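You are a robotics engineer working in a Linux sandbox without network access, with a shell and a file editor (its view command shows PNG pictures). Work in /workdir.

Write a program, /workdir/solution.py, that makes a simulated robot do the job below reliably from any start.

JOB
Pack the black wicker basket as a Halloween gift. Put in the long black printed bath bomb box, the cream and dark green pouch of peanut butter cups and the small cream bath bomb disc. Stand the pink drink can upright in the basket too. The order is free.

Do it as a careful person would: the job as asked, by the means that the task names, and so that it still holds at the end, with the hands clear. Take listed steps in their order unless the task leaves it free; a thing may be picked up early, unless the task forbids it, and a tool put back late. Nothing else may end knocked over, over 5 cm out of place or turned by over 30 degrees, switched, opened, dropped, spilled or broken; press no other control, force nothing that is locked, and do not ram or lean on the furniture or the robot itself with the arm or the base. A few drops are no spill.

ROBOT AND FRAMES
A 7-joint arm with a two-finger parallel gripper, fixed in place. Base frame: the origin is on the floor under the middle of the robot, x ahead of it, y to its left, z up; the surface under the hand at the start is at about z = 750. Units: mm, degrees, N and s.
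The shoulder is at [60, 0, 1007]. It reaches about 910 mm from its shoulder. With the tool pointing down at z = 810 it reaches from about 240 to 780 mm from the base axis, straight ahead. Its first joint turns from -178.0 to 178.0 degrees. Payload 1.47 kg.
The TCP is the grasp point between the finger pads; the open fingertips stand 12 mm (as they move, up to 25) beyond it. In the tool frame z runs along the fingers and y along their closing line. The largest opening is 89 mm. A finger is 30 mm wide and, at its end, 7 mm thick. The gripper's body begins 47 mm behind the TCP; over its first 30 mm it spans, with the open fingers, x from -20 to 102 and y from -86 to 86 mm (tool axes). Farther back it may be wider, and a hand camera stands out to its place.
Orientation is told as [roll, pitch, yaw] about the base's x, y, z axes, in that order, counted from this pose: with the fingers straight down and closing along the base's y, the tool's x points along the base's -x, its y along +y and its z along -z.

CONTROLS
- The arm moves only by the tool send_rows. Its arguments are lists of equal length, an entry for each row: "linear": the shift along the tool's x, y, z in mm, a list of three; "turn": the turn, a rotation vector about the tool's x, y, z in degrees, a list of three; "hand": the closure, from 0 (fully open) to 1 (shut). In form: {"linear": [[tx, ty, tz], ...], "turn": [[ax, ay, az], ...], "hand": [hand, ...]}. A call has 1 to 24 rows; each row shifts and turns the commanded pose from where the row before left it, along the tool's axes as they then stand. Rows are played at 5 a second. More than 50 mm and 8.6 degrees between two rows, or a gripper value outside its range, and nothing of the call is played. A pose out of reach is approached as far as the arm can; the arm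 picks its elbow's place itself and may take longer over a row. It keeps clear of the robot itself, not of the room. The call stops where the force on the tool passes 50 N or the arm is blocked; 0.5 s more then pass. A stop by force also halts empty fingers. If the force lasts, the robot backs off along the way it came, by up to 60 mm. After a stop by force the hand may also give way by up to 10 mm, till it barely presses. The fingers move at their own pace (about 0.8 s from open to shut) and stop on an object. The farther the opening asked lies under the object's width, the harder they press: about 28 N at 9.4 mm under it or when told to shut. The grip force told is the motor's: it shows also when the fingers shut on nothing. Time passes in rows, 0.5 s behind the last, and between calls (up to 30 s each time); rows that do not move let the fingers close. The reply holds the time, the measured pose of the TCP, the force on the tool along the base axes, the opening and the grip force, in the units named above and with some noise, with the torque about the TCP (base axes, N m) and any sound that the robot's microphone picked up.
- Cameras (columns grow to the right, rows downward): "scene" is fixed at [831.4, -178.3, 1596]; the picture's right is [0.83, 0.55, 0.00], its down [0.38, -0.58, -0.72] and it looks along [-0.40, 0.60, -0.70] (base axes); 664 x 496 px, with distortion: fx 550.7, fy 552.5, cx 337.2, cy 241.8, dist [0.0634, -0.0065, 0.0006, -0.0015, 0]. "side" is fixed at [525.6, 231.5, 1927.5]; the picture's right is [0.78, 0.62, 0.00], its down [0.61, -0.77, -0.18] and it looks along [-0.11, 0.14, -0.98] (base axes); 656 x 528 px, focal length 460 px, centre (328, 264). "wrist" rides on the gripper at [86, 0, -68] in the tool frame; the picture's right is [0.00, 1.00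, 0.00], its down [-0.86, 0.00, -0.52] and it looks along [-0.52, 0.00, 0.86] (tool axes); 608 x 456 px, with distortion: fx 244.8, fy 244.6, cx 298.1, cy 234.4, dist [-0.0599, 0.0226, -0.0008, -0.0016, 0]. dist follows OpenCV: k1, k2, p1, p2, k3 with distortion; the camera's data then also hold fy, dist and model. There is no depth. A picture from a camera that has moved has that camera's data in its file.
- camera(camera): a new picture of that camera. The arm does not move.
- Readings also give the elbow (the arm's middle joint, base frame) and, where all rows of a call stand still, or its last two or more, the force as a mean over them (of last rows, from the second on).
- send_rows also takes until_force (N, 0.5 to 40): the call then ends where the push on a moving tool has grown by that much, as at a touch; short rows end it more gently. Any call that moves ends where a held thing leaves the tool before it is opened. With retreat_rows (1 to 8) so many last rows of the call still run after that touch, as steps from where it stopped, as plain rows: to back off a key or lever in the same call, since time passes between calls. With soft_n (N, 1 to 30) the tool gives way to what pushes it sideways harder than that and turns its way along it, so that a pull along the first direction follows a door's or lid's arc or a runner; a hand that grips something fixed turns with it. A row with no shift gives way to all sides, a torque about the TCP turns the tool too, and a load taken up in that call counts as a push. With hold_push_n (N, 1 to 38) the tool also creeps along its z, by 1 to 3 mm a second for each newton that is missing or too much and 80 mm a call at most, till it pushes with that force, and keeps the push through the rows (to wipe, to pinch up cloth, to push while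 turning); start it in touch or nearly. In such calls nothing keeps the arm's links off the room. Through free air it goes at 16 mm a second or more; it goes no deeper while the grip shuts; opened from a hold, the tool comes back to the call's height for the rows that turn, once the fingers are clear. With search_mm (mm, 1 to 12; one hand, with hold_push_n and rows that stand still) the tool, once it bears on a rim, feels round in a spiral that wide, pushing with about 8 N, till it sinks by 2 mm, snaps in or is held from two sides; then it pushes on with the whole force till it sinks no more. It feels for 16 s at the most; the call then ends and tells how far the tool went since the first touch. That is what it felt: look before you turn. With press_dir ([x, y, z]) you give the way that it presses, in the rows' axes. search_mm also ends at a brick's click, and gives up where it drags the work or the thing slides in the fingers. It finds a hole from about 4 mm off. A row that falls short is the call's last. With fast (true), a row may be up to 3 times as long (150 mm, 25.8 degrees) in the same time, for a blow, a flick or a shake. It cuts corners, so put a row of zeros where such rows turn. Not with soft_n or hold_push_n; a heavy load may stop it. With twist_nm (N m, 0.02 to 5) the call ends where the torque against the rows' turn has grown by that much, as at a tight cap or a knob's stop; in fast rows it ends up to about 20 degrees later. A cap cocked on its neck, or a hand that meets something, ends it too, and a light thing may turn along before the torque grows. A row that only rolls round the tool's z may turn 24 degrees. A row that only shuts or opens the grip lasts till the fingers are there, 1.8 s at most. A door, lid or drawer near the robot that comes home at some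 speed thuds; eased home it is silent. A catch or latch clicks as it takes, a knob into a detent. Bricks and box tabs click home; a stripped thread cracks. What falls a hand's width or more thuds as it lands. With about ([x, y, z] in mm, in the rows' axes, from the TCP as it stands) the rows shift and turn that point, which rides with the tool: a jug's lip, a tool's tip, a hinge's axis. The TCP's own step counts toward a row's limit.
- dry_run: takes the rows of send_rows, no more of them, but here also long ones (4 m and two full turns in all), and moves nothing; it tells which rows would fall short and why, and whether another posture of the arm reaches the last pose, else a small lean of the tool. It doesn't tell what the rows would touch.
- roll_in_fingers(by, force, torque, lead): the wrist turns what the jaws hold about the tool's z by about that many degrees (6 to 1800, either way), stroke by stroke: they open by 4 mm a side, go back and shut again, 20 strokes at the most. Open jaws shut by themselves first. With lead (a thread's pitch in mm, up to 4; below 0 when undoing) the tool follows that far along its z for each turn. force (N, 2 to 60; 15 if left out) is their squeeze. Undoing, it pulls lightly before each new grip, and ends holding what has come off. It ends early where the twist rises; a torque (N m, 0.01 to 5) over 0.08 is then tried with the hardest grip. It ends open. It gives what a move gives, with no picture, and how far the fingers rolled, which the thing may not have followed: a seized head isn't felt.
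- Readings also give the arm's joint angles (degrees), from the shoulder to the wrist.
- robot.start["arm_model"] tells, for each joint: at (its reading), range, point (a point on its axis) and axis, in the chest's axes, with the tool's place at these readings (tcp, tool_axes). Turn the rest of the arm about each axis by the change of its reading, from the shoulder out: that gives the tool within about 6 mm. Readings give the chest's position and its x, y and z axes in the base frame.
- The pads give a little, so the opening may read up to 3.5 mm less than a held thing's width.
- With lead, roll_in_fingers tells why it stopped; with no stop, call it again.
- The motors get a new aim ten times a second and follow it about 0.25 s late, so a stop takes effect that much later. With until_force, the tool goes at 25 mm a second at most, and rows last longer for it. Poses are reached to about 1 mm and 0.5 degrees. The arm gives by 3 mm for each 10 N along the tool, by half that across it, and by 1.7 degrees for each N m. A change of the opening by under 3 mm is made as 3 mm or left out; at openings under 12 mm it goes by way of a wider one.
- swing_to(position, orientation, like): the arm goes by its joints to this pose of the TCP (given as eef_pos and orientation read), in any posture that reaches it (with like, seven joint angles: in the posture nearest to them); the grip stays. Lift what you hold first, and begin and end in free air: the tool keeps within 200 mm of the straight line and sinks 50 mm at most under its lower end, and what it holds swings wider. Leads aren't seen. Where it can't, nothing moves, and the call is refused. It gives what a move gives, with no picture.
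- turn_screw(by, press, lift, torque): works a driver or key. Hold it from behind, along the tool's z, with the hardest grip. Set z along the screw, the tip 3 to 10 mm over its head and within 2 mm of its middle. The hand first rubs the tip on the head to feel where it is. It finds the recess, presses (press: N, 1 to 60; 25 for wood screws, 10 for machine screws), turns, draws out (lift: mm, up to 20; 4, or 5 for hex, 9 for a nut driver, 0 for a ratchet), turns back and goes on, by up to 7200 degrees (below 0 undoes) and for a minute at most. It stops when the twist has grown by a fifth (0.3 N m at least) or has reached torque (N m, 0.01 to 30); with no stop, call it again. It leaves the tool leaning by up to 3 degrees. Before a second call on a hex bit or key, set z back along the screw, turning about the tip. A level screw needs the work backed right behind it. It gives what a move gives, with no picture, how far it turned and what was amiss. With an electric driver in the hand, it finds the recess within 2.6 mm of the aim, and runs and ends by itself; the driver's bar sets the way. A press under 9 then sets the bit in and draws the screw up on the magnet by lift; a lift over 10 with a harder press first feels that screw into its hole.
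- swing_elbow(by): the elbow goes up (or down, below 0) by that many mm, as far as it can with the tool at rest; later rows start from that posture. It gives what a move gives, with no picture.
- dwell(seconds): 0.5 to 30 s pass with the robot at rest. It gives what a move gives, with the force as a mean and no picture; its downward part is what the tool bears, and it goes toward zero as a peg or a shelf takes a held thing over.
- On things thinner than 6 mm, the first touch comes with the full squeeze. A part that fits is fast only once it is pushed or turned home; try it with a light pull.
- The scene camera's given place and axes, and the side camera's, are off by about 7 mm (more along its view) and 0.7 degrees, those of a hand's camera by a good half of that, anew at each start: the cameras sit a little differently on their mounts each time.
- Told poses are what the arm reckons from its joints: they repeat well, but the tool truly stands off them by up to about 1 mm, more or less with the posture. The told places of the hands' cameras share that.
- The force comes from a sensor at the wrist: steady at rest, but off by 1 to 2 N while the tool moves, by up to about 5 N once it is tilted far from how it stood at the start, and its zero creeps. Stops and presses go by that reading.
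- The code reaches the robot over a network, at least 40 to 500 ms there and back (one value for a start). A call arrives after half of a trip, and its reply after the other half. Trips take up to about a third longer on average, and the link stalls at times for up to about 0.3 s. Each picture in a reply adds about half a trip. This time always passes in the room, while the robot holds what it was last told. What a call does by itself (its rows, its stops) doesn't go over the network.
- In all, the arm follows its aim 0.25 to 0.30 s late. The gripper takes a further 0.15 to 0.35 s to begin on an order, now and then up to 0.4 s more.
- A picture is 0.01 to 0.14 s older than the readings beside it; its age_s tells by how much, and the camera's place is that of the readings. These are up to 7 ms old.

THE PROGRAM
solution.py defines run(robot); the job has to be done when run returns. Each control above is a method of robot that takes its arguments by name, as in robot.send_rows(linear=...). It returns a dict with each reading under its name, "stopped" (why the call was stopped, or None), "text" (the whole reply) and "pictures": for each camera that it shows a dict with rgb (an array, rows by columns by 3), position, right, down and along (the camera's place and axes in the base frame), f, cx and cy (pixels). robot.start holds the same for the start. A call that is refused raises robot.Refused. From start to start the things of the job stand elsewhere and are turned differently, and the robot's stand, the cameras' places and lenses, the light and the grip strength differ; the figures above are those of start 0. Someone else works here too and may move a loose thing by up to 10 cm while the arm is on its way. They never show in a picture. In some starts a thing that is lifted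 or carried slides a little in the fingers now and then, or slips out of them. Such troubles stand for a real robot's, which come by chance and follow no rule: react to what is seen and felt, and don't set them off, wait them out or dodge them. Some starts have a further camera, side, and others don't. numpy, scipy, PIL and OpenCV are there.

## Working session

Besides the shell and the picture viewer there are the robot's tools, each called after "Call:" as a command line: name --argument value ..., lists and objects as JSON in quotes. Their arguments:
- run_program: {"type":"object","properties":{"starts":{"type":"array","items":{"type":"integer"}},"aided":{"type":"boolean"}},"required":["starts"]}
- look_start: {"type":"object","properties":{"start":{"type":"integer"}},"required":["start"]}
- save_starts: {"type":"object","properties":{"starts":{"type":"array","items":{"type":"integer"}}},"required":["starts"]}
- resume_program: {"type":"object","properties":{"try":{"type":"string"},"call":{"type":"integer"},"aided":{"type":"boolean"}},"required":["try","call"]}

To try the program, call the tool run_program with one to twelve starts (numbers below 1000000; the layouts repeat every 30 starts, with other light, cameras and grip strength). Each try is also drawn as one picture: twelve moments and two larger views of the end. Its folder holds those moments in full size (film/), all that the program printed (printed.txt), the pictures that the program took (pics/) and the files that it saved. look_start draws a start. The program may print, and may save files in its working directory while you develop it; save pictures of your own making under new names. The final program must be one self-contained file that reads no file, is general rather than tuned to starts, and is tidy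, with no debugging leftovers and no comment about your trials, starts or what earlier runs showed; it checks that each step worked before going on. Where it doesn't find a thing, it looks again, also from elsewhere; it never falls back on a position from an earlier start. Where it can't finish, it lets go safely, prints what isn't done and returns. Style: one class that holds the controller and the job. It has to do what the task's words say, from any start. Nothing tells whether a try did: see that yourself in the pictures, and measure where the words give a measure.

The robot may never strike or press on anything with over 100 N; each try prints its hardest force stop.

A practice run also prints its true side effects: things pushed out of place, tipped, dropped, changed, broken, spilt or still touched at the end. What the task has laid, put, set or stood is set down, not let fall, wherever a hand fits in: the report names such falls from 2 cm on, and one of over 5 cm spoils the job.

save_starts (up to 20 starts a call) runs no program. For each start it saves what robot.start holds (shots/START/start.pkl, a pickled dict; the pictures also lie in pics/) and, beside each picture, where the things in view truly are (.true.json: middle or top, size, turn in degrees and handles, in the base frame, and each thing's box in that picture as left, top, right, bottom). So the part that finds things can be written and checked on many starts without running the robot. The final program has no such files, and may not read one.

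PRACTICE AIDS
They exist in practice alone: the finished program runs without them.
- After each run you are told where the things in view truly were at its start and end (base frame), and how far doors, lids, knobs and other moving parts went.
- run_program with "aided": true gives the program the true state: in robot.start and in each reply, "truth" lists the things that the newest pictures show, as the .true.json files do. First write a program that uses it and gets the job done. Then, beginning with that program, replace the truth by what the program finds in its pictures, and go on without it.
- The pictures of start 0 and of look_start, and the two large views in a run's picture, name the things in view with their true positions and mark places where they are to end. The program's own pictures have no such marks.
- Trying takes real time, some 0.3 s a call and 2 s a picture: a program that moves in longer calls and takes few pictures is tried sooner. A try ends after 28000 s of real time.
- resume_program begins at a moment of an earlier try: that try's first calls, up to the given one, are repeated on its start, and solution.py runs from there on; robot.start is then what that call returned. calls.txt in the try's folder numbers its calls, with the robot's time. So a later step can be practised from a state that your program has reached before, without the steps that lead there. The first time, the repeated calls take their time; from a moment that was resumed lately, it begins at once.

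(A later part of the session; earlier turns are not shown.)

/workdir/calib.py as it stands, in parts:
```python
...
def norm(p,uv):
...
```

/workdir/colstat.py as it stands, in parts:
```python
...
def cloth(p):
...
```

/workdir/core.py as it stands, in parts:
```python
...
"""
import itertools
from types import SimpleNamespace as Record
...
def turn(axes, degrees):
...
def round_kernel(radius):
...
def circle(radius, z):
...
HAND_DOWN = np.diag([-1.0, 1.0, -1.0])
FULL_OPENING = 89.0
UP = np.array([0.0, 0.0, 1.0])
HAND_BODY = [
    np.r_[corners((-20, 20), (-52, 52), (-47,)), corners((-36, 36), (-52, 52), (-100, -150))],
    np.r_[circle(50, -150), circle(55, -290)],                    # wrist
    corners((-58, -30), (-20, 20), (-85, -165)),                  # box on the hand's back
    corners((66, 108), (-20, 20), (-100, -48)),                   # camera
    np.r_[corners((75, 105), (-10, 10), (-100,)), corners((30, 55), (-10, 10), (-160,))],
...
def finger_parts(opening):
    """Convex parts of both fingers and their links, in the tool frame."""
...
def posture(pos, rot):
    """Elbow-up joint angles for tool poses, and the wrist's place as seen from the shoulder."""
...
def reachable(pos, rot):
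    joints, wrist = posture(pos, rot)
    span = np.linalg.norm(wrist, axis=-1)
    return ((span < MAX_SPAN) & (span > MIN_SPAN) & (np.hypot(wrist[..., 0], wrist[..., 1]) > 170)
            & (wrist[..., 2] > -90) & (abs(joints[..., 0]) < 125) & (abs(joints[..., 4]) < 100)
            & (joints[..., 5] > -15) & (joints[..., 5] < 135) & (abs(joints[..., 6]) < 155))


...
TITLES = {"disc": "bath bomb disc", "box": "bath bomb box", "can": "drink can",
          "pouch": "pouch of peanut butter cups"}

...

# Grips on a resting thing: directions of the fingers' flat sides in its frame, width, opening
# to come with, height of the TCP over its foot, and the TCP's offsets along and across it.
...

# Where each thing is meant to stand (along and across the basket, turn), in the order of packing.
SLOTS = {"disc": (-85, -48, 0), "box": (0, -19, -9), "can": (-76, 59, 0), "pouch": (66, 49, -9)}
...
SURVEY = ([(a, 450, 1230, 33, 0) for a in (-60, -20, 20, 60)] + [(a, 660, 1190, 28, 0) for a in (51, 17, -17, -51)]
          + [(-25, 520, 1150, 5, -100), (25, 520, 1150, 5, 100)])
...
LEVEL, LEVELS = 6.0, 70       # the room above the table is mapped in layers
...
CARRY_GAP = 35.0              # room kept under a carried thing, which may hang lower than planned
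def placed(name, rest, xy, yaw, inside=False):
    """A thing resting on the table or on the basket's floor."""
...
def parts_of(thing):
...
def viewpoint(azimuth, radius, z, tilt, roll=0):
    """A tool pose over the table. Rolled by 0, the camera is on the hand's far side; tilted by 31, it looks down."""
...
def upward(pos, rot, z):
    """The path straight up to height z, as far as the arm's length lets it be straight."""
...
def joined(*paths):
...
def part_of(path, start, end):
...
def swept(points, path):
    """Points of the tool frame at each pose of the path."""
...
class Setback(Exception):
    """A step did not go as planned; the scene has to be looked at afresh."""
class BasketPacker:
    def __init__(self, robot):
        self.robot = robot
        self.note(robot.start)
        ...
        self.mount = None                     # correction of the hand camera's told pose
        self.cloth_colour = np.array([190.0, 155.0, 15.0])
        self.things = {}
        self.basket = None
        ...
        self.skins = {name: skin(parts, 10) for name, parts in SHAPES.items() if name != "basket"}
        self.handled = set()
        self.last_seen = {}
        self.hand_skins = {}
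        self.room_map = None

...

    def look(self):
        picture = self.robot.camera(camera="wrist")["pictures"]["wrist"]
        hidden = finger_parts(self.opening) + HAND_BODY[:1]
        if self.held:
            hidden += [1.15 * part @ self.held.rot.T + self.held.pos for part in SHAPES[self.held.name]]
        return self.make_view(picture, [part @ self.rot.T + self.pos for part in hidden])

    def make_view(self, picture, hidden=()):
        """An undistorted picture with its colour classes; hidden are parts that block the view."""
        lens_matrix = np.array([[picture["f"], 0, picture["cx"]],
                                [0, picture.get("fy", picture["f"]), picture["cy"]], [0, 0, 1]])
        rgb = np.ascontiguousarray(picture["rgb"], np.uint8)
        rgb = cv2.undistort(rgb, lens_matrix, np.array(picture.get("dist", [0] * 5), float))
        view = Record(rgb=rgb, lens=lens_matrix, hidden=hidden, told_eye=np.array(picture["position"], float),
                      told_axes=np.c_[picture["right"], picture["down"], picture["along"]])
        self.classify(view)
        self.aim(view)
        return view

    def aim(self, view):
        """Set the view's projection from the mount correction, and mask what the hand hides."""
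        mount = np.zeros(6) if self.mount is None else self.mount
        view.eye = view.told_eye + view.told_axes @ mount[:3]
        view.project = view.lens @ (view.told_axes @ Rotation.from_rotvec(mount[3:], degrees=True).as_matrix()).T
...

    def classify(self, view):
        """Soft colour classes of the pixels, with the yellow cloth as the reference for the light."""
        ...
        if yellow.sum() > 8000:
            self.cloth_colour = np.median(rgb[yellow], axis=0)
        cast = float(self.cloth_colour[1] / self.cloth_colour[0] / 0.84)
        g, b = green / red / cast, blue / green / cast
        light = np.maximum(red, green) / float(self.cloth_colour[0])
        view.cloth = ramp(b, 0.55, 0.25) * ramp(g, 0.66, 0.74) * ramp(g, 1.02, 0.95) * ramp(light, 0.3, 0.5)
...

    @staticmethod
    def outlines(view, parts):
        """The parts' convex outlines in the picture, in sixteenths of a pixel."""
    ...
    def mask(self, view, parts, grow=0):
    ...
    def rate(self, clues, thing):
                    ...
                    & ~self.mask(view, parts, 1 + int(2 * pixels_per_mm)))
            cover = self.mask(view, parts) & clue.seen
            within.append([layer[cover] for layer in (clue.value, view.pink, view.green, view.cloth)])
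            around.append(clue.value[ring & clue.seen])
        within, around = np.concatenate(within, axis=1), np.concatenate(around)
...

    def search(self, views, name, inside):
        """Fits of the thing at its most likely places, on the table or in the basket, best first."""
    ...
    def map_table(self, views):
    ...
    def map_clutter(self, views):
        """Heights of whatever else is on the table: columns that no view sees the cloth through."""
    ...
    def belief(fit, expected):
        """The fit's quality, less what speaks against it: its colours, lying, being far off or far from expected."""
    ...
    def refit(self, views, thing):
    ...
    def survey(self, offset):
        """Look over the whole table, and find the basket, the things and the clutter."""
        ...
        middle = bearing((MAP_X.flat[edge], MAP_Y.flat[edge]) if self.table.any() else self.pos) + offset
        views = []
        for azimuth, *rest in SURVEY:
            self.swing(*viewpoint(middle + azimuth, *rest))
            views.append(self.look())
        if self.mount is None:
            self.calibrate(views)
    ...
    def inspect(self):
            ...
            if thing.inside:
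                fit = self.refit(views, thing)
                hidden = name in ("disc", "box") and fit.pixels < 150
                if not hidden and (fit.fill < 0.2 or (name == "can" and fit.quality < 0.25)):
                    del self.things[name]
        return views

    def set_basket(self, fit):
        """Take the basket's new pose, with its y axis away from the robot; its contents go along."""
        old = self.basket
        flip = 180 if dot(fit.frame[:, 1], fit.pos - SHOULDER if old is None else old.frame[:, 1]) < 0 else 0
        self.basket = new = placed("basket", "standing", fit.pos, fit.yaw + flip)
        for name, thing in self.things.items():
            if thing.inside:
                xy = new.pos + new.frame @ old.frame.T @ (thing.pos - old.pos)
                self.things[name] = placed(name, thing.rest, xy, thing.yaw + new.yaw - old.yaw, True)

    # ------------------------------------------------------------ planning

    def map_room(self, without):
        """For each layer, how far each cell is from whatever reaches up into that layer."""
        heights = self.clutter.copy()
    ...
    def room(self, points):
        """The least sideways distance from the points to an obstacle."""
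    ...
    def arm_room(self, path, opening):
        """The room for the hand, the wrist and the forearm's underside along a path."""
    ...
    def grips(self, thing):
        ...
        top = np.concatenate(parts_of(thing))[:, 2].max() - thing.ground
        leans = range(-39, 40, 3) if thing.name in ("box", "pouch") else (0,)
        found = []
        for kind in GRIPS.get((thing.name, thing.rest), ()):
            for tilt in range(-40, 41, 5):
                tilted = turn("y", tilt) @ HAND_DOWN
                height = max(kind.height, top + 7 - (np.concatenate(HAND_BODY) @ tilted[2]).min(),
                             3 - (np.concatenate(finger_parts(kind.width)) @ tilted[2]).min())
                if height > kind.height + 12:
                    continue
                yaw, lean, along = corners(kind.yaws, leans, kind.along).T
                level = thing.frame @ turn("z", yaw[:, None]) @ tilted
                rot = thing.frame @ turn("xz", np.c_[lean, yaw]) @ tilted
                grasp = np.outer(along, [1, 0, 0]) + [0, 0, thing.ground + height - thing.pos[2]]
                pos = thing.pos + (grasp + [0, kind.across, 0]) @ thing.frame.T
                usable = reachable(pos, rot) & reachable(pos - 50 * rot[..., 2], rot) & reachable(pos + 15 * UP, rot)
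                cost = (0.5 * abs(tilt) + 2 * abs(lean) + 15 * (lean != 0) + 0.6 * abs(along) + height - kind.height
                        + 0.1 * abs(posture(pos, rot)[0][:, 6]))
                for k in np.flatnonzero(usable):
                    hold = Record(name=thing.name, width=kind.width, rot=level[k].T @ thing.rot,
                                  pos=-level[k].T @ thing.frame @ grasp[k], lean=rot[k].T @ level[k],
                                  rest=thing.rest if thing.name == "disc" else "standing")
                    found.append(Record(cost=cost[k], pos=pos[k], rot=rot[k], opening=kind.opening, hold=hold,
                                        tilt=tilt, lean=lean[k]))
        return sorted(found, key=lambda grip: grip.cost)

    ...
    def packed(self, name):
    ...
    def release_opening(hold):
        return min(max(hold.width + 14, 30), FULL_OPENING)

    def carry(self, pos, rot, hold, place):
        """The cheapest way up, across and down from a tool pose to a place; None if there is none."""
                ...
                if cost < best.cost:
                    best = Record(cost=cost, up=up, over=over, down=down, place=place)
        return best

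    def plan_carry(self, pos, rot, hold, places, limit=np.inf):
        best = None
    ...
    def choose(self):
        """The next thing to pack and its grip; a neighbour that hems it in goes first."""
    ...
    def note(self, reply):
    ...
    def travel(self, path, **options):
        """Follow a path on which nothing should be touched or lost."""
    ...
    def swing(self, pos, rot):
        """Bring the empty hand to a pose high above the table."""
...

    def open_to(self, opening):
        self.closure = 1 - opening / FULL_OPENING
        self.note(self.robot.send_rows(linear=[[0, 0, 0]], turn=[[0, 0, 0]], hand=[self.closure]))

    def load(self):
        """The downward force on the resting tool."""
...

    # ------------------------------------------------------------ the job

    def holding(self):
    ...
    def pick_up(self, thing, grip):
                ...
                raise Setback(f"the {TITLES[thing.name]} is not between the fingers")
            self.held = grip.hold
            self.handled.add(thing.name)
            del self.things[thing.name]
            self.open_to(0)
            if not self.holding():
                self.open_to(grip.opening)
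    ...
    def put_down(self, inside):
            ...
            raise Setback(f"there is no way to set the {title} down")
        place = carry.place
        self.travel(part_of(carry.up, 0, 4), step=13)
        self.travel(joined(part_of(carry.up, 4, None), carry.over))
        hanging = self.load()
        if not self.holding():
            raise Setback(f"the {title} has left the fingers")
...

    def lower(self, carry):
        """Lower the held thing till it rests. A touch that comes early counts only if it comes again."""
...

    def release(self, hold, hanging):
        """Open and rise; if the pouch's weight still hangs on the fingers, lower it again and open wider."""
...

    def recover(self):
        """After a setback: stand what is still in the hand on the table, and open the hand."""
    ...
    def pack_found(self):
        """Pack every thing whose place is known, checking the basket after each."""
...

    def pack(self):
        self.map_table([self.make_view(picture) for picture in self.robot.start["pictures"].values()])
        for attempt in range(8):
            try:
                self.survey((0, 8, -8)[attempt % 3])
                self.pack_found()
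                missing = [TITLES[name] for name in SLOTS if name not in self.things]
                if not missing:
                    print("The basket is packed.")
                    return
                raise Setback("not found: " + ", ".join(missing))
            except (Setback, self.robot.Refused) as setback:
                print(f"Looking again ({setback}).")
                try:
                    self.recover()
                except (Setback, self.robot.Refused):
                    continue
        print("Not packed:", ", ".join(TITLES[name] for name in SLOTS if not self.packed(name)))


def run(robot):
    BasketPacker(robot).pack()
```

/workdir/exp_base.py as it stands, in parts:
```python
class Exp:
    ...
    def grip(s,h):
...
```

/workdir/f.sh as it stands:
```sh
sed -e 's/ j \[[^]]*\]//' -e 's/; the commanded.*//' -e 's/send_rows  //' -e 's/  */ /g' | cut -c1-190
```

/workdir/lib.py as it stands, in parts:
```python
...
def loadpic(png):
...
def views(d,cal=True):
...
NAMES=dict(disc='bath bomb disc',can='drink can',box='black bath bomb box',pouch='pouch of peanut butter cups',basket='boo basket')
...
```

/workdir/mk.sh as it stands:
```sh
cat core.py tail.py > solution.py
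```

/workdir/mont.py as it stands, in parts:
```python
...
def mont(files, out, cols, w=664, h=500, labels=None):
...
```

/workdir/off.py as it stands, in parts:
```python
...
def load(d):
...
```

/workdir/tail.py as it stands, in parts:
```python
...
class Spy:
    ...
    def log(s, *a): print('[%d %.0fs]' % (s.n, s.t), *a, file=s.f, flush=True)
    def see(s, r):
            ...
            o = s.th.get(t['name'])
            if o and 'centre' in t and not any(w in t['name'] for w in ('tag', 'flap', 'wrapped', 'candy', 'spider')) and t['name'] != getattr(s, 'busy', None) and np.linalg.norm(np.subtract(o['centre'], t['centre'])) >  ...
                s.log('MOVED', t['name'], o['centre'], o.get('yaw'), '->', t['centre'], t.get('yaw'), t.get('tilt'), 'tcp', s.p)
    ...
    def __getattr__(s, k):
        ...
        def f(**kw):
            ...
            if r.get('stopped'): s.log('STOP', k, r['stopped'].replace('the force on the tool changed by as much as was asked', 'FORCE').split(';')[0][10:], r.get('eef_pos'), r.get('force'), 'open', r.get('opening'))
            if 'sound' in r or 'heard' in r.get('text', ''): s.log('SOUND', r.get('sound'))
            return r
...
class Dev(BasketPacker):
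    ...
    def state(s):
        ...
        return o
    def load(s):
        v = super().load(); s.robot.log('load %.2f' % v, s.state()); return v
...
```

```bash
cd /workdir && for s in 2 25 6 10; do echo "== $s"; grep -v "^  \|^$" runs/010_start$s/log.txt | sh f.sh; done
cat > t_exp.py <<'E'
from off import *
import sys
ims=[]
for d in sys.argv[1:]:
    W=sorted(glob.glob(d+'/pics/*wrist.png'))[1:]; S=sorted(glob.glob(d+'/pics/*scene.png'))[1:]; M=pickle.load(open(d+'/views.pkl','rb'))
    W=W[-len(S):][:4] if len(S)<=4 else W[:4]; M=M[-len(S):]
    for w,s,m in zip(W,S,M):
        p=loadpic(s); q=np.c_[p['right'],p['down'],p['along']].T@(np.array(m['truth'][NAMES['pouch']]['centre'])+[0,0,30]-p['position'])
        c=(p['cx']+p['f']*q[0]/q[2],p['cy']+p['f']*q[1]/q[2])
        a=cv2.resize(cv2.getRectSubPix(cv2.imread(s),(130,170),c),(184,240),interpolation=cv2.INTER_CUBIC)
        ims.append(np.hstack([cv2.resize(cv2.imread(w)[:,150:454],(160,240),interpolation=cv2.INTER_AREA),a]))
mont(ims,'v/a.png',4,344,240)
E
python t_exp.py runs/010_start{2,25,6,10}
```

```text
== 2
[0 0s] h 150 tilt 5 lean 0.0 pos [738.2 139.4 900. ]
[8 16s] open_to 0 tcp [738.7 140.3 901.2] open 1.5 gf 24 | at [739.0, 138.0, 847.0] tilt None slide [2. 1.3 1.9]
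[13 24s] load 1.88 tcp [ 529.4 273.7 1156.4] open 2.0 gf 25 | at [529.0, 269.0, 1097.0] tilt None slide [2.4 3.2 7.2]
[17 38s] STOP row 19: FORCE [526.4, 270.9, 908.8] [0.0, 0.2, 0.7] open 1.5
[18 40s] open_to 30 tcp [526.6 270.8 906.8] open 30.0 gf 0 | at [533.0, 271.0, 851.0] tilt None slide [ 4. -5. 3.6]
[20 44s] load 2.22 tcp [525.2 270.3 973.4] open 30.0 gf 0 | at [536.0, 277.0, 895.0] tilt None
[24 52s] load 2.20 tcp [525.8 270.6 973.3] open 54.7 gf 0 | at [543.0, 288.0, 898.0] tilt None
[28 60s] load -0.13 tcp [525.2 270.5 973.3] open 79.9 gf 0 | at [549.0, 297.0, 850.0] tilt None
[31 63s] Traceback (most recent call last):
KeyError: 'size'
== 25
[0 0s] h 140 tilt 0 lean 0.0 pos [703. 178.5 890. ]
[8 19s] open_to 0 tcp [701.9 178.6 888.3] open 2.0 gf 13 | at [703.0, 178.0, 844.0] tilt None slide [-0.6 1.2 1.8]
[13 26s] load 1.99 tcp [ 495.9 303.9 1143.9] open 2.0 gf 13 | at [497.0, 302.0, 1093.0] tilt None slide [-1.9 0.2 8.4]
[17 39s] STOP row 18: FORCE [495.5, 303.1, 903.5] [-0.2, -0.1, 0.8] open 1.6
[18 41s] STOP row 7: FORCE [495.4, 302.6, 894.7] [0.1, -0.2, 2.3] open 1.6
[19 43s] open_to 30 tcp [495.5 302.6 895. ] open 30.0 gf 0 | at [488.0, 301.0, 848.0] tilt None slide [ 2. -7.4 4.5]
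[21 47s] load 2.07 tcp [495.2 302.5 956.6] open 30.0 gf 0 | at [484.0, 296.0, 883.0] tilt None
[25 55s] load -0.18 tcp [495.8 302.3 959.3] open 54.8 gf 0 | at [455.0, 306.0, 850.0] tilt None
[28 57s] Traceback (most recent call last):
KeyError: 'size'
== 6
[0 0s] h 152 tilt 0 lean -21.0 pos [841.9 41.8 902. ]
[8 20s] open_to 0 tcp [842.3 42.7 901.3] open 1.7 gf 11 | at [845.0, 43.0, 847.0] tilt None slide [ 0.3 16.8 -2.8]
[13 29s] load 1.80 tcp [ 490.9 236.3 1170.7] open 2.0 gf 11 | at [484.0, 237.0, 1112.0] tilt None slide [-5.4 4.3 4.2]
[17 44s] STOP row 20: FORCE [491.2, 236.9, 901.6] [-0.2, 0.6, 0.9] open 2.0
[18 45s] open_to 30 tcp [490.9 237. 900.3] open 29.9 gf 0 | at [475.0, 237.0, 850.0] tilt None slide [-11. 11.4 -4.2]
[20 49s] load 2.65 tcp [491.2 235.4 965.9] open 29.9 gf 0 | at [472.0, 236.0, 872.0] tilt None
[24 58s] load -0.03 tcp [492.2 236.4 966.6] open 54.8 gf 0 | at [473.0, 239.0, 851.0] tilt None
[27 60s] Traceback (most recent call last):
KeyError: 'size'
== 10
[0 0s] h 130 tilt 20 lean -15.0 pos [ 616.1 -567.1 887.7]
[8 14s] open_to 0 tcp [ 616.1 -567.7 887.6] open 1.6 gf 25 | at [622.0, -568.0, 846.0] tilt None slide [-1.4 5.2 1.1]
[13 22s] load 2.21 tcp [ 465.1 -181.5 1155.9] open 1.6 gf 27 | at [462.0, -175.0, 1099.0] tilt None slide [-11.7 3.1 13.5]
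[17 35s] STOP row 13: FORCE [464.3, -182.5, 910.2] [-0.3, 0.4, 0.9] open 1.6
[18 37s] STOP row 8: FORCE [465.3, -182.8, 897.6] [0.4, -0.1, 2.6] open 1.6
[19 39s] open_to 30 tcp [ 465.6 -182.6 898. ] open 30.0 gf 0 | at [477.0, -179.0, 841.0] tilt None slide [ -9.4 -11.2 14.5]
[21 43s] load 0.01 tcp [ 463.3 -182.8 960.4] open 30.0 gf 0 | at [483.0, -178.0, 844.0] tilt None
[24 45s] Traceback (most recent call last):
KeyError: 'size'
```

View /workdir/v/a.png

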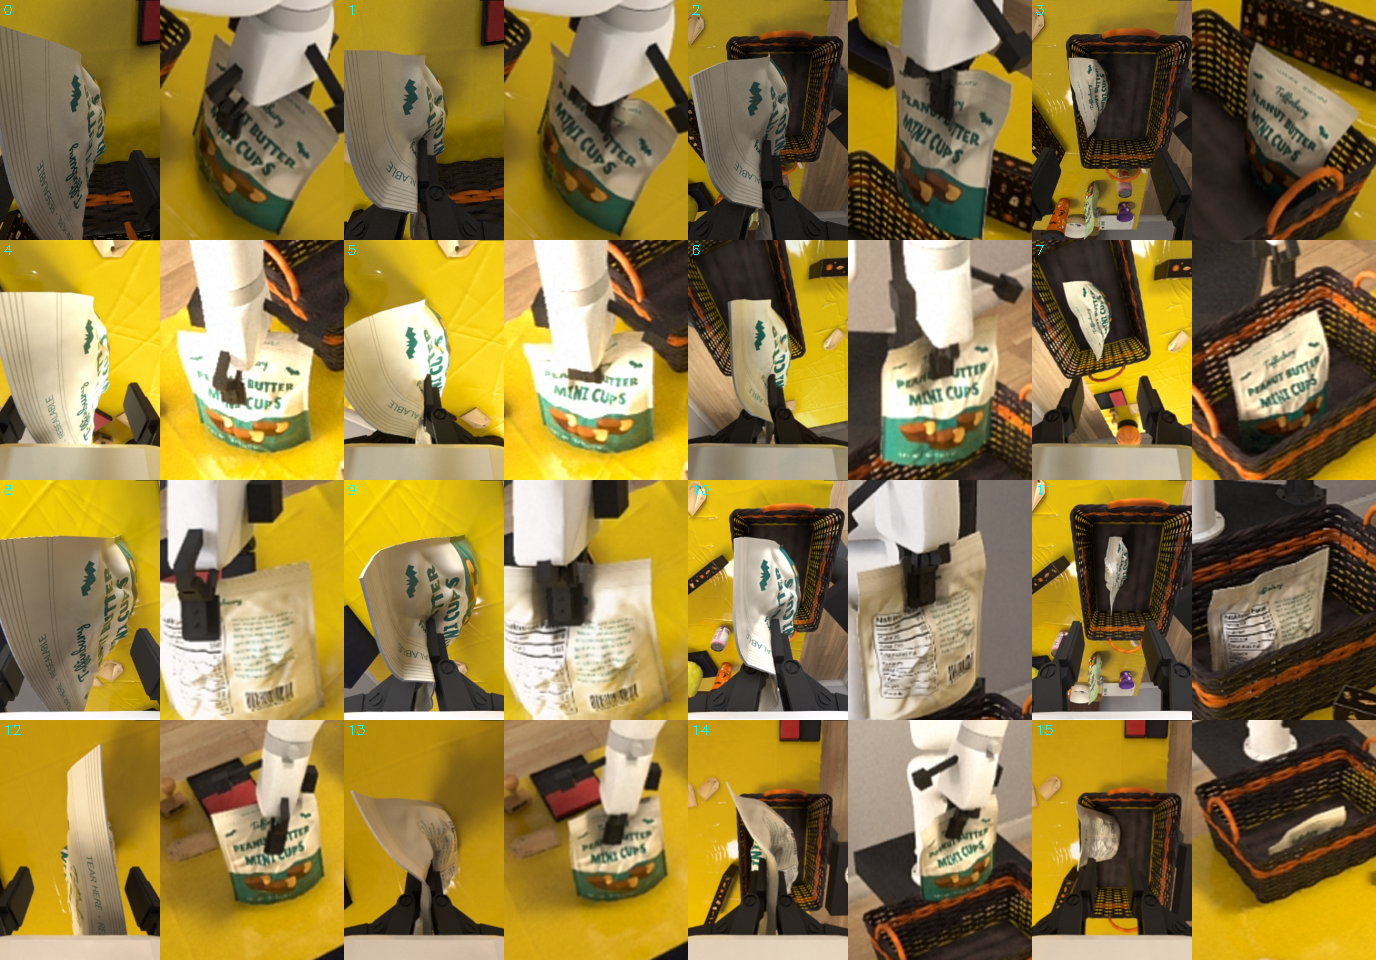

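```bash
cd /workdir && cp core.py core_v2.py && python - <<'E'
s=open('core.py').read()
def rep(a,b,n=1):
    global s
    assert s.count(a)==n,(a,s.count(a)); s=s.replace(a,b)
def between(a,b,new):
    global s
    i=s.index(a); j=s.index(b,i); s=s[:i]+new+s[j:]
rep("(abs(joints[..., 6]) < 155))","(abs(joints[..., 6]) < 165))")
between("# Grips on a resting thing","# Where each thing is meant",'''
def grip_kind(width, opening, height, **choices):
    """A way to grip: the thing's width there, the opening to come with and the TCP's height over its foot.

    The choices, in the thing's frame: yaws of the fingers' flat sides, tilts of the hand in that plane, leans
    and skews out of it (which the thing follows as the fingers close), offsets along it, how much higher the
    grip may be, and the rest in which the thing is set down.
    """
    usual = dict(yaws=(0, 180), tilts=range(-40, 41, 5), leans=(0,), skews=(0,), along=(0,), slack=12, ends="standing")
    return Record(width=width, opening=opening, height=height, **{**usual, **choices})


ANY_YAW, ANY_LEAN = range(0, 360, 15), range(-30, 31, 3)
GRIPS = {
    ("disc", "standing"): [grip_kind(16, 48, 33), grip_kind(50, 76, 31, yaws=(90, 270)),
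                           grip_kind(16, 64, 33, skews=(-30, -15, 15, 30))],
    ("disc", "lying"): [grip_kind(50, 76, 26, yaws=ANY_YAW, ends="lying")],
    ("box", "standing"): [grip_kind(36, 76, 80, leans=ANY_LEAN, along=(0, -25, 25))],
    ("can", "standing"): [grip_kind(66, 89, 85, yaws=ANY_YAW)],
    ("pouch", "standing"): [grip_kind(2, 89, 155, leans=ANY_LEAN, slack=22)],
}

''')
rep('''        self.cloth_colour = np.array([190.0, 155.0, 15.0])
''','''        self.cloth_colours = {}               # per camera, as last seen
        self.scene_views = []                 # the table as the survey found it
''')
between("    def look(self):","    def aim(self",'''    def look(self):
        """A view from the hand's camera, without what the hand and its load hide."""
        hidden = finger_parts(self.opening) + HAND_BODY[:1]
        return self.make_view("wrist", self.robot.camera(camera="wrist"), [part @ self.rot.T + self.pos for part in hidden])

    def look_at_scene(self):
        return self.make_view("scene", self.robot.camera(camera="scene"))

    def make_view(self, camera, reply, hidden=()):
        """An undistorted picture with its colour classes; hidden are parts that block the view."""
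        picture = reply["pictures"][camera]
        lens_matrix = np.array([[picture["f"], 0, picture["cx"]],
                                [0, picture.get("fy", picture["f"]), picture["cy"]], [0, 0, 1]])
        rgb = np.ascontiguousarray(picture["rgb"], np.uint8)
        rgb = cv2.undistort(rgb, lens_matrix, np.array(picture.get("dist", [0] * 5), float))
        view = Record(camera=camera, rgb=rgb, lens=lens_matrix, hidden=hidden,
                      told_eye=np.array(picture["position"], float),
                      told_axes=np.c_[picture["right"], picture["down"], picture["along"]])
        self.classify(view)
        self.aim(view)
        return view

''')
rep("mount = np.zeros(6) if self.mount is None else self.mount","mount = np.zeros(6) if self.mount is None or view.camera != \"wrist\" else self.mount")
rep('''            self.cloth_colour = np.median(rgb[yellow], axis=0)
        cast = float(self.cloth_colour[1] / self.cloth_colour[0] / 0.84)
''','''            self.cloth_colours[view.camera] = np.median(rgb[yellow], axis=0)
        cloth_red, cloth_green, _ = map(float, self.cloth_colours.get(view.camera, (190, 155, 15)))
        cast = cloth_green / cloth_red / 0.84
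''')
rep("np.maximum(red, green) / float(self.cloth_colour[0])","np.maximum(red, green) / cloth_red")
rep('''            cover = self.mask(view, parts) & clue.seen
            within.append([layer[cover] for layer in (clue.value, view.pink, view.green, view.cloth)])
''','''            cover, value = self.mask(view, parts) & clue.seen, clue.value
            if thing.name == "can":    # its metal lid may look dark
                lid = self.mask(view, [circle(27, 57.5) @ thing.rot.T + thing.pos])
                value = np.where(lid, np.maximum(value, 0.5 - 1.5 * view.cloth), value)
            within.append([layer[cover] for layer in (value, view.pink, view.green, view.cloth)])
''')
rep('''        views = []
        for azimuth, *rest in SURVEY:
            self.swing(*viewpoint(middle + azimuth, *rest))
            views.append(self.look())
''','''        views, self.scene_views = [], []
        for azimuth, *rest in SURVEY:
            self.swing(*viewpoint(middle + azimuth, *rest))
            views.append(self.look())
            if abs(azimuth) >= 60:
                self.scene_views.append(self.look_at_scene())
''')
rep('''                fit = self.refit(views, thing)
                hidden = name in ("disc", "box") and fit.pixels < 150
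                if not hidden and (fit.fill < 0.2 or (name == "can" and fit.quality < 0.25)):
                    del self.things[name]
        return views
''','''                fit = self.refit(views, thing)
                hidden = name in ("disc", "box") and fit.pixels < 150
                if name == "can":
                    best = max([fit] + self.search(views, name, True), key=lambda fit: self.belief(fit, thing.pos))
                    if best.rest != "standing" or self.belief(best, thing.pos) < 0.25:
                        del self.things[name]
                elif not hidden and fit.fill < 0.2:
                    del self.things[name]
        return views

    def check_unmoved(self, things):
        """Make sure that the scene camera sees no more cloth within the things' outlines than it did in the survey."""
        views = [self.look_at_scene()] + self.scene_views
        cloths = [cv2.morphologyEx(np.uint8(view.cloth > 0.5), cv2.MORPH_OPEN, round_kernel(2)) for view in views]
        for thing in things:
            outline = self.mask(views[0], parts_of(thing))
            now, *before = (cloth[outline].sum() / (outline.sum() + 1) for cloth in cloths)
            if now > max(before) + (0.04 if thing.name == "basket" else 0.3):
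                raise Setback(f"the {TITLES[thing.name]} has been moved")
''')
rep('''"pouch": "pouch of peanut butter cups"}''','''"pouch": "pouch of peanut butter cups", "basket": "basket"}''')
between('''        leans = range(-39''','''    @staticmethod
    def approach''','''        found = []
        for kind in GRIPS.get((thing.name, thing.rest), ()):
            for tilt in kind.tilts:
                tilted = turn("y", tilt) @ HAND_DOWN
                height = max(kind.height, top + 7 - (np.concatenate(HAND_BODY) @ tilted[2]).min(),
                             3 - (np.concatenate(finger_parts(kind.width)) @ tilted[2]).min())
                if height > kind.height + kind.slack:
                    continue
                yaw, lean, skew, along = np.array(list(itertools.product(kind.yaws, kind.leans, kind.skews, kind.along))).T
                square = thing.frame @ turn("z", yaw[:, None]) @ tilted
                rot = thing.frame @ turn("xz", np.c_[lean, yaw + skew]) @ tilted
                offset = np.outer(along, thing.frame[:, 0]) + (thing.ground + height - thing.pos[2]) * UP
                pos = thing.pos + offset
                cost = (0.5 * abs(tilt) + 2 * abs(lean) + abs(skew) + 15 * ((lean != 0) | (skew != 0))
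                        + 0.6 * abs(along) + height - kind.height + 0.1 * abs(posture(pos, rot)[0][:, 6]))
                for k in np.flatnonzero(reachable(pos, rot) & reachable(pos - 50 * rot[..., 2], rot)):
                    hold = Record(name=thing.name, width=kind.width, rest=kind.ends, rot=square[k].T @ thing.rot,
                                  pos=-square[k].T @ offset[k], lean=rot[k].T @ square[k])
                    found.append(Record(cost=cost[k], pos=pos[k], rot=rot[k], opening=kind.opening, hold=hold,
                                        tilt=tilt, lean=lean[k] + skew[k]))
        return sorted(found, key=lambda grip: grip.cost)

''')
rep('''        return min(max(hold.width + 14, 30), FULL_OPENING)''','''        """The pouch springs back and follows the fingers, so they open fully for it."""
        return FULL_OPENING if hold.name == "pouch" else hold.width + 14''')
rep('''    def plan_carry(self''','''    def kept_low(self, carry, hold):
        """The carry's way up and across, rising only where something is in the way: what slips then falls less."""
        load = self.skins[hold.name] @ hold.rot.T + hold.pos
        (up, _), (over, rots) = carry.up, carry.over
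        drops = np.zeros(len(over))
        for k in range(len(over)):
            for drop in np.arange(10, (drops[k - 1] if k else over[0, 2] - up[0, 2] - CARRY_GAP) + 1, 10):
                step = over[k:k + 2] - drop * UP, rots[k:k + 2]
                if (self.room(swept(load, step) - (carry.gap - LEVEL) * UP) < 30
                        or self.arm_room(step, hold.width) < 30 or not reachable(*step).all()):
                    break
                drops[k] = drop
        below = up[:, 2] < over[0, 2] - drops[0] - 5
        levels = np.c_[np.r_[drops[0], drops[:-1]], np.r_[drops[:-1], 0]].ravel()
        return joined((up[below], carry.up[1][below]),
                      (over.repeat(2, axis=0) - np.outer(levels, UP), rots.repeat(2, axis=0)))

    def plan_carry(self''')
rep("best = Record(cost=cost, up=up, over=over, down=down, place=place)","best = Record(cost=cost, up=up, over=over, down=down, place=place, gap=gap)")
rep('''            self.held = grip.hold
            self.handled.add(thing.name)
            del self.things[thing.name]
            self.open_to(0)
''','''            self.check_unmoved([self.basket] + [t for t in self.things.values() if not t.inside and t is not thing])
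            self.held = grip.hold
            self.handled.add(thing.name)
            del self.things[thing.name]
            self.open_to(0)
''')
rep('''        self.note(self.robot.send_rows(linear=[[0, 0, 0]], turn=[[0, 0, 0]], hand=[self.closure]))
''','''        for _ in range(3):
            if not self.note(self.robot.send_rows(linear=[[0, 0, 0]], turn=[[0, 0, 0]], hand=[self.closure]))["stopped"]:
                break
''')
between('''        place = carry.place
        self.travel(part_of(carry.up''','''    def lower(self''','''        path = self.kept_low(carry, hold)
        self.travel(part_of(path, 0, 2), step=13)
        self.travel(part_of(path, 2, None), step=28)
        if not self.holding():
            raise Setback(f"the {title} has left the fingers")
        if inside:
            self.check_unmoved([self.basket])
        self.lower(carry)
        self.open_to(self.release_opening(hold))
        self.held = None
        self.things[hold.name], self.last_seen[hold.name] = carry.place.thing, carry.place.thing.pos
        self.travel(upward(self.pos, self.rot, self.pos[2] + 65), step=13)

''')
between('''    def release(self, hold''','''    def recover(self''','')
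between('''    def load(self)''','''    # ------------------------------------------------------------ the job''','')
rep('''            self.load()
''','''            self.note(self.robot.dwell(seconds=1))
''')
between('''    def pack(self):''','''def run(robot)''','''    def pack(self):
        """Do the job; after each setback, look afresh. Give up when three looks in a row lead to no grip."""
        self.map_table([self.make_view(camera, self.robot.start) for camera in self.robot.start["pictures"]])
        for attempt in range(14):
            self.idle_looks += 1
            try:
                self.survey((0, 8, -8)[attempt % 3])
                self.pack_found()
                missing = [TITLES[name] for name in SLOTS if name not in self.things]
                if not missing:
                    print("The basket is packed.")
                    return
                raise Setback("not found: " + ", ".join(missing))
            except (Setback, self.robot.Refused) as setback:
                print(f"Setback: {setback}.")
                with contextlib.suppress(Setback, self.robot.Refused):
                    self.recover()
            if self.idle_looks >= 3:
                break
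        print("Not packed:", ", ".join(TITLES[name] for name in SLOTS if not self.packed(name)))


''')
rep("import itertools","import contextlib\nimport itertools")
rep('''        self.handled = set()
''','''        self.handled = set()
        self.idle_looks = 0
''')
rep('''            self.handled.add(thing.name)
''','''            self.handled.add(thing.name)
            self.idle_looks = 0
''')
open('core.py','w').write(s)
t=open('tail.py').read()
i=t.index("    def load(s):"); j=t.index("    def open_to")
t=t[:i]+'''    def lower(s, carry):
        s.robot.log('lower', s.state()); super().lower(carry)
    def inspect(s):
        if getattr(s, 'aimed', None) == 'pouch': s.robot.log('after', s.state(), s.reply['force'])
        return super().inspect()
    def kept_low(s, carry, hold):
        p = super().kept_low(carry, hold); z = np.round(p[0][:, 2] - p[0][0, 2]); d = np.linalg.norm(np.diff(p[0][:, :2], axis=0), axis=1)
        s.robot.log('LOW', *['%d:%d' % (h, d[z[1:] == h].sum()) for h in np.unique(z) if d[z[1:] == h].sum() > 10]); return p
    def check_unmoved(s, things):
        v = s.look_at_scene(); s.look_at_scene = lambda: v; V = [v] + s.scene_views
        C = [cv2.morphologyEx(np.uint8(x.cloth > 0.5), cv2.MORPH_OPEN, round_kernel(2)) for x in V]
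        s.robot.log('unmoved', *['%s %s' % (t.name, ' '.join('%.3f' % (c[m].sum() / (m.sum() + 1)) for c in C)) for t in things for m in [s.mask(v, parts_of(t))]])
        try: super().check_unmoved(things)
        finally: del s.look_at_scene
'''+t[j:]
t=t.replace("if 'sound' in r or 'heard' in r.get('text', ''): s.log('SOUND', r.get('sound'))","if 'heard' in r.get('text', ''): s.log('SOUND', r['text'][r['text'].index('heard') - 20:][:80].replace(chr(10), ' '))").replace("'spider')","'spider', 'socks')")
open('tail.py','w').write(t)
E
cat t_plan.py
```

```text
import sys,time
from lib import *
from core import *
class Fake: start=None
for i in map(int,sys.argv[1:]) if len(sys.argv)>1 else range(30):
    r=Fake(); r.start=pickle.load(open(f'shots/{i}/start.pkl','rb')); b=BasketPacker(r); T=truth(i)
    b.clutter=np.zeros(MAP_X.shape,np.float32)
    P=lambda n:placed(n,'standing',T[NAMES[n]]['centre'],T[NAMES[n]]['yaw'])
    b.set_basket(P('basket'))
    for n in SLOTS: b.things[n]=P(n)
    out='%2d'%i
    for _ in SLOTS:
        t0=time.time()
        try: t,g=b.choose(); n=t.name
        except Setback as e: out+=' | '+str(e); break
        p=g.carry.place; uv=b.basket.frame.T@(p.thing.pos-b.basket.pos)
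        out+=' | %s c%.0f(g%.0f a%.0f p%.0f) t%d l%d uv%.0f,%.0f z%.0f %.0fs'%(n,g.total,g.cost,g.pick-g.cost,p.cost,g.tilt,g.lean,uv[0],uv[1],g.carry.over[0][-1,2],time.time()-t0)
        b.things[n]=p.thing
    print(out,flush=True)
```

```bash
cd /workdir && cat > t_plan2.py <<'E'
from off import *
import os
def scene(d):
    f='cache/'+os.path.basename(d)+'.pkl'; b,M=load(d); T=M[9]['truth']
    P=lambda n:placed(n,'standing',T[NAMES[n]]['centre'],T[NAMES[n]]['yaw'])
    b.set_basket(P('basket'))
    for n in SLOTS: b.things[n]=P(n); b.last_seen[n]=b.things[n].pos
    if not os.path.exists(f):
        b.mount=M[-1]['mount']; V=[view(b,m) for m in M[:10]]; b.map_table(V); b.map_clutter(V); pickle.dump((b.table,b.clutter),open(f,'wb'))
    b.table,b.clutter=pickle.load(open(f,'rb')); return b
if __name__=='__main__':
  for d in sys.argv[1:]:
    b=scene(d); out=d[14:]
    for _ in SLOTS:
        t0=time.time()
        try: t,g=b.choose(); n=t.name
        except Setback as e: out+=' | '+str(e); break
        b.map_room(n); p=b.kept_low(g.carry,g.hold); z=np.round(p[0][:,2]-p[0][0,2]); dd=np.linalg.norm(np.diff(p[0][:,:2],axis=0),axis=1)
        out+=' | %s c%.0f r%.0f t%d l%d '%(n,g.total,g.room,g.tilt,g.lean)+','.join('%d:%d'%(h,dd[z[1:]==h].sum()) for h in np.unique(z) if dd[z[1:]==h].sum()>10)+' %.0fs'%(time.time()-t0)
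        b.things[n]=g.carry.place.thing
    print(out,flush=True)
E
mkdir -p cache; (python t_plan2.py runs/008_start* runs/009_start1? > /tmp/a.txt 2>&1 &  python t_plan2.py runs/009_start? > /tmp/b.txt 2>&1; wait); cat /tmp/a.txt /tmp/b.txt
```

```text
15 | can c26 r62 t20 l0 91:70,101:23,121:23,241:218 5s | disc c50 r23 t0 l0 151:13,201:13,241:146 2s | box c103 r98 t20 l-6 43:110,193:296 6s | pouch c34 r98 t15 l0 43:149,133:25,253:231 1s
2 | can c36 r57 t20 l0 91:50,101:25,131:25,241:199 8s | disc c27 r31 t-10 l0 131:24,161:24,241:240 2s | box c89 r57 t10 l-12 43:52,153:11,193:274 3s | pouch c28 r79 t5 l0 138:10,161:11,184:13,207:14,230:15,253:201 1s
25 | disc c26 r42 t-10 l0 41:11,81:11,221:11,241:165 3s | box c59 r96 t25 l0 193:324 2s | can c126 r98 t30 l0 43:154,193:186 1s | pouch c25 r35 t0 l0 138:10,161:11,184:13,207:14,230:15,253:211 1s
3 | disc c38 r53 t-10 l0 41:197,81:28,241:158 4s | box c41 r98 t20 l0 43:119,193:311 1s | can c57 r98 t15 l0 43:132,183:24,193:189 2s | pouch c20 r98 t0 l0 43:172,203:13,253:201 1s
10 | disc c44 r29 t-10 l0 41:180,151:81,161:25,241:164 2s | box c38 r26 t0 l0 191:185,241:125 2s | can c55 r32 t15 l0 43:220,193:214 4s | pouch c91 r98 t20 l-15 39:185,199:50,209:24,229:24,249:140 1s
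11 | disc c15 r50 t-5 l0 41:135,151:25,201:25,241:182 1s | box c24 r98 t10 l0 43:51,193:360 1s | can c74 r22 t0 l0 181:10,191:32,231:10,241:149 5s | pouch c38 r90 t15 l0 43:205,253:209 1s
4 | disc c19 r51 t-5 l0 41:26,161:25,201:25,241:185 2s | box c39 r98 t25 l0 43:65,193:323 1s | can c57 r38 t20 l0 43:26,73:26,193:196 5s | pouch c81 r98 t10 l15 39:158,139:11,209:11,249:171 1s
5 | disc c29 r35 t-10 l0 41:129,81:17,211:17,241:177 3s | box c61 r57 t20 l0 191:82,221:13,241:257 3s | can c70 r80 t0 l0 41:110,231:16,241:201 5s | pouch c66 r98 t35 l0 43:113,253:232 1s
6 | disc c14 r62 t-5 l0 41:26,151:26,231:25,241:170 1s | box c32 r96 t10 l0 193:299 1s | can c58 r82 t20 l0 43:101,183:24,193:185 5s | pouch c171 r81 t5 l21 39:182,129:25,199:24,209:24,249:160 38s
7 | disc c30 r18 t-5 l0 51:20,61:20,71:115,101:18,201:18,241:181 3s | box c66 r98 t40 l0 43:72,193:307 1s | can c66 r67 t20 l0 41:68,91:23,111:23,151:23,241:200 5s | pouch c29 r98 t10 l0 43:142,203:13,253:194 1s
8 | disc c22 r22 t-5 l0 41:27,141:26,151:26,201:26,241:172 2s | box c42 r98 t15 l0 43:82,193:313 1s | can c42 r50 t15 l0 61:183,101:25,151:25,241:194 4s | pouch c43 r26 t-10 l0 73:29,253:203 1s
9 | disc c19 r23 t-5 l0 91:23,201:11,241:162 2s | box c79 r98 t0 l15 43:134,53:24,73:24,163:24,193:197 1s | can c45 r22 t0 l0 43:79,193:211 4s | pouch c26 r98 t0 l0 43:144,203:26,233:26,253:168 1s
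```

```bash
cd /workdir && sh mk.sh && python -c "import solution"
```

```text
(no output)
```

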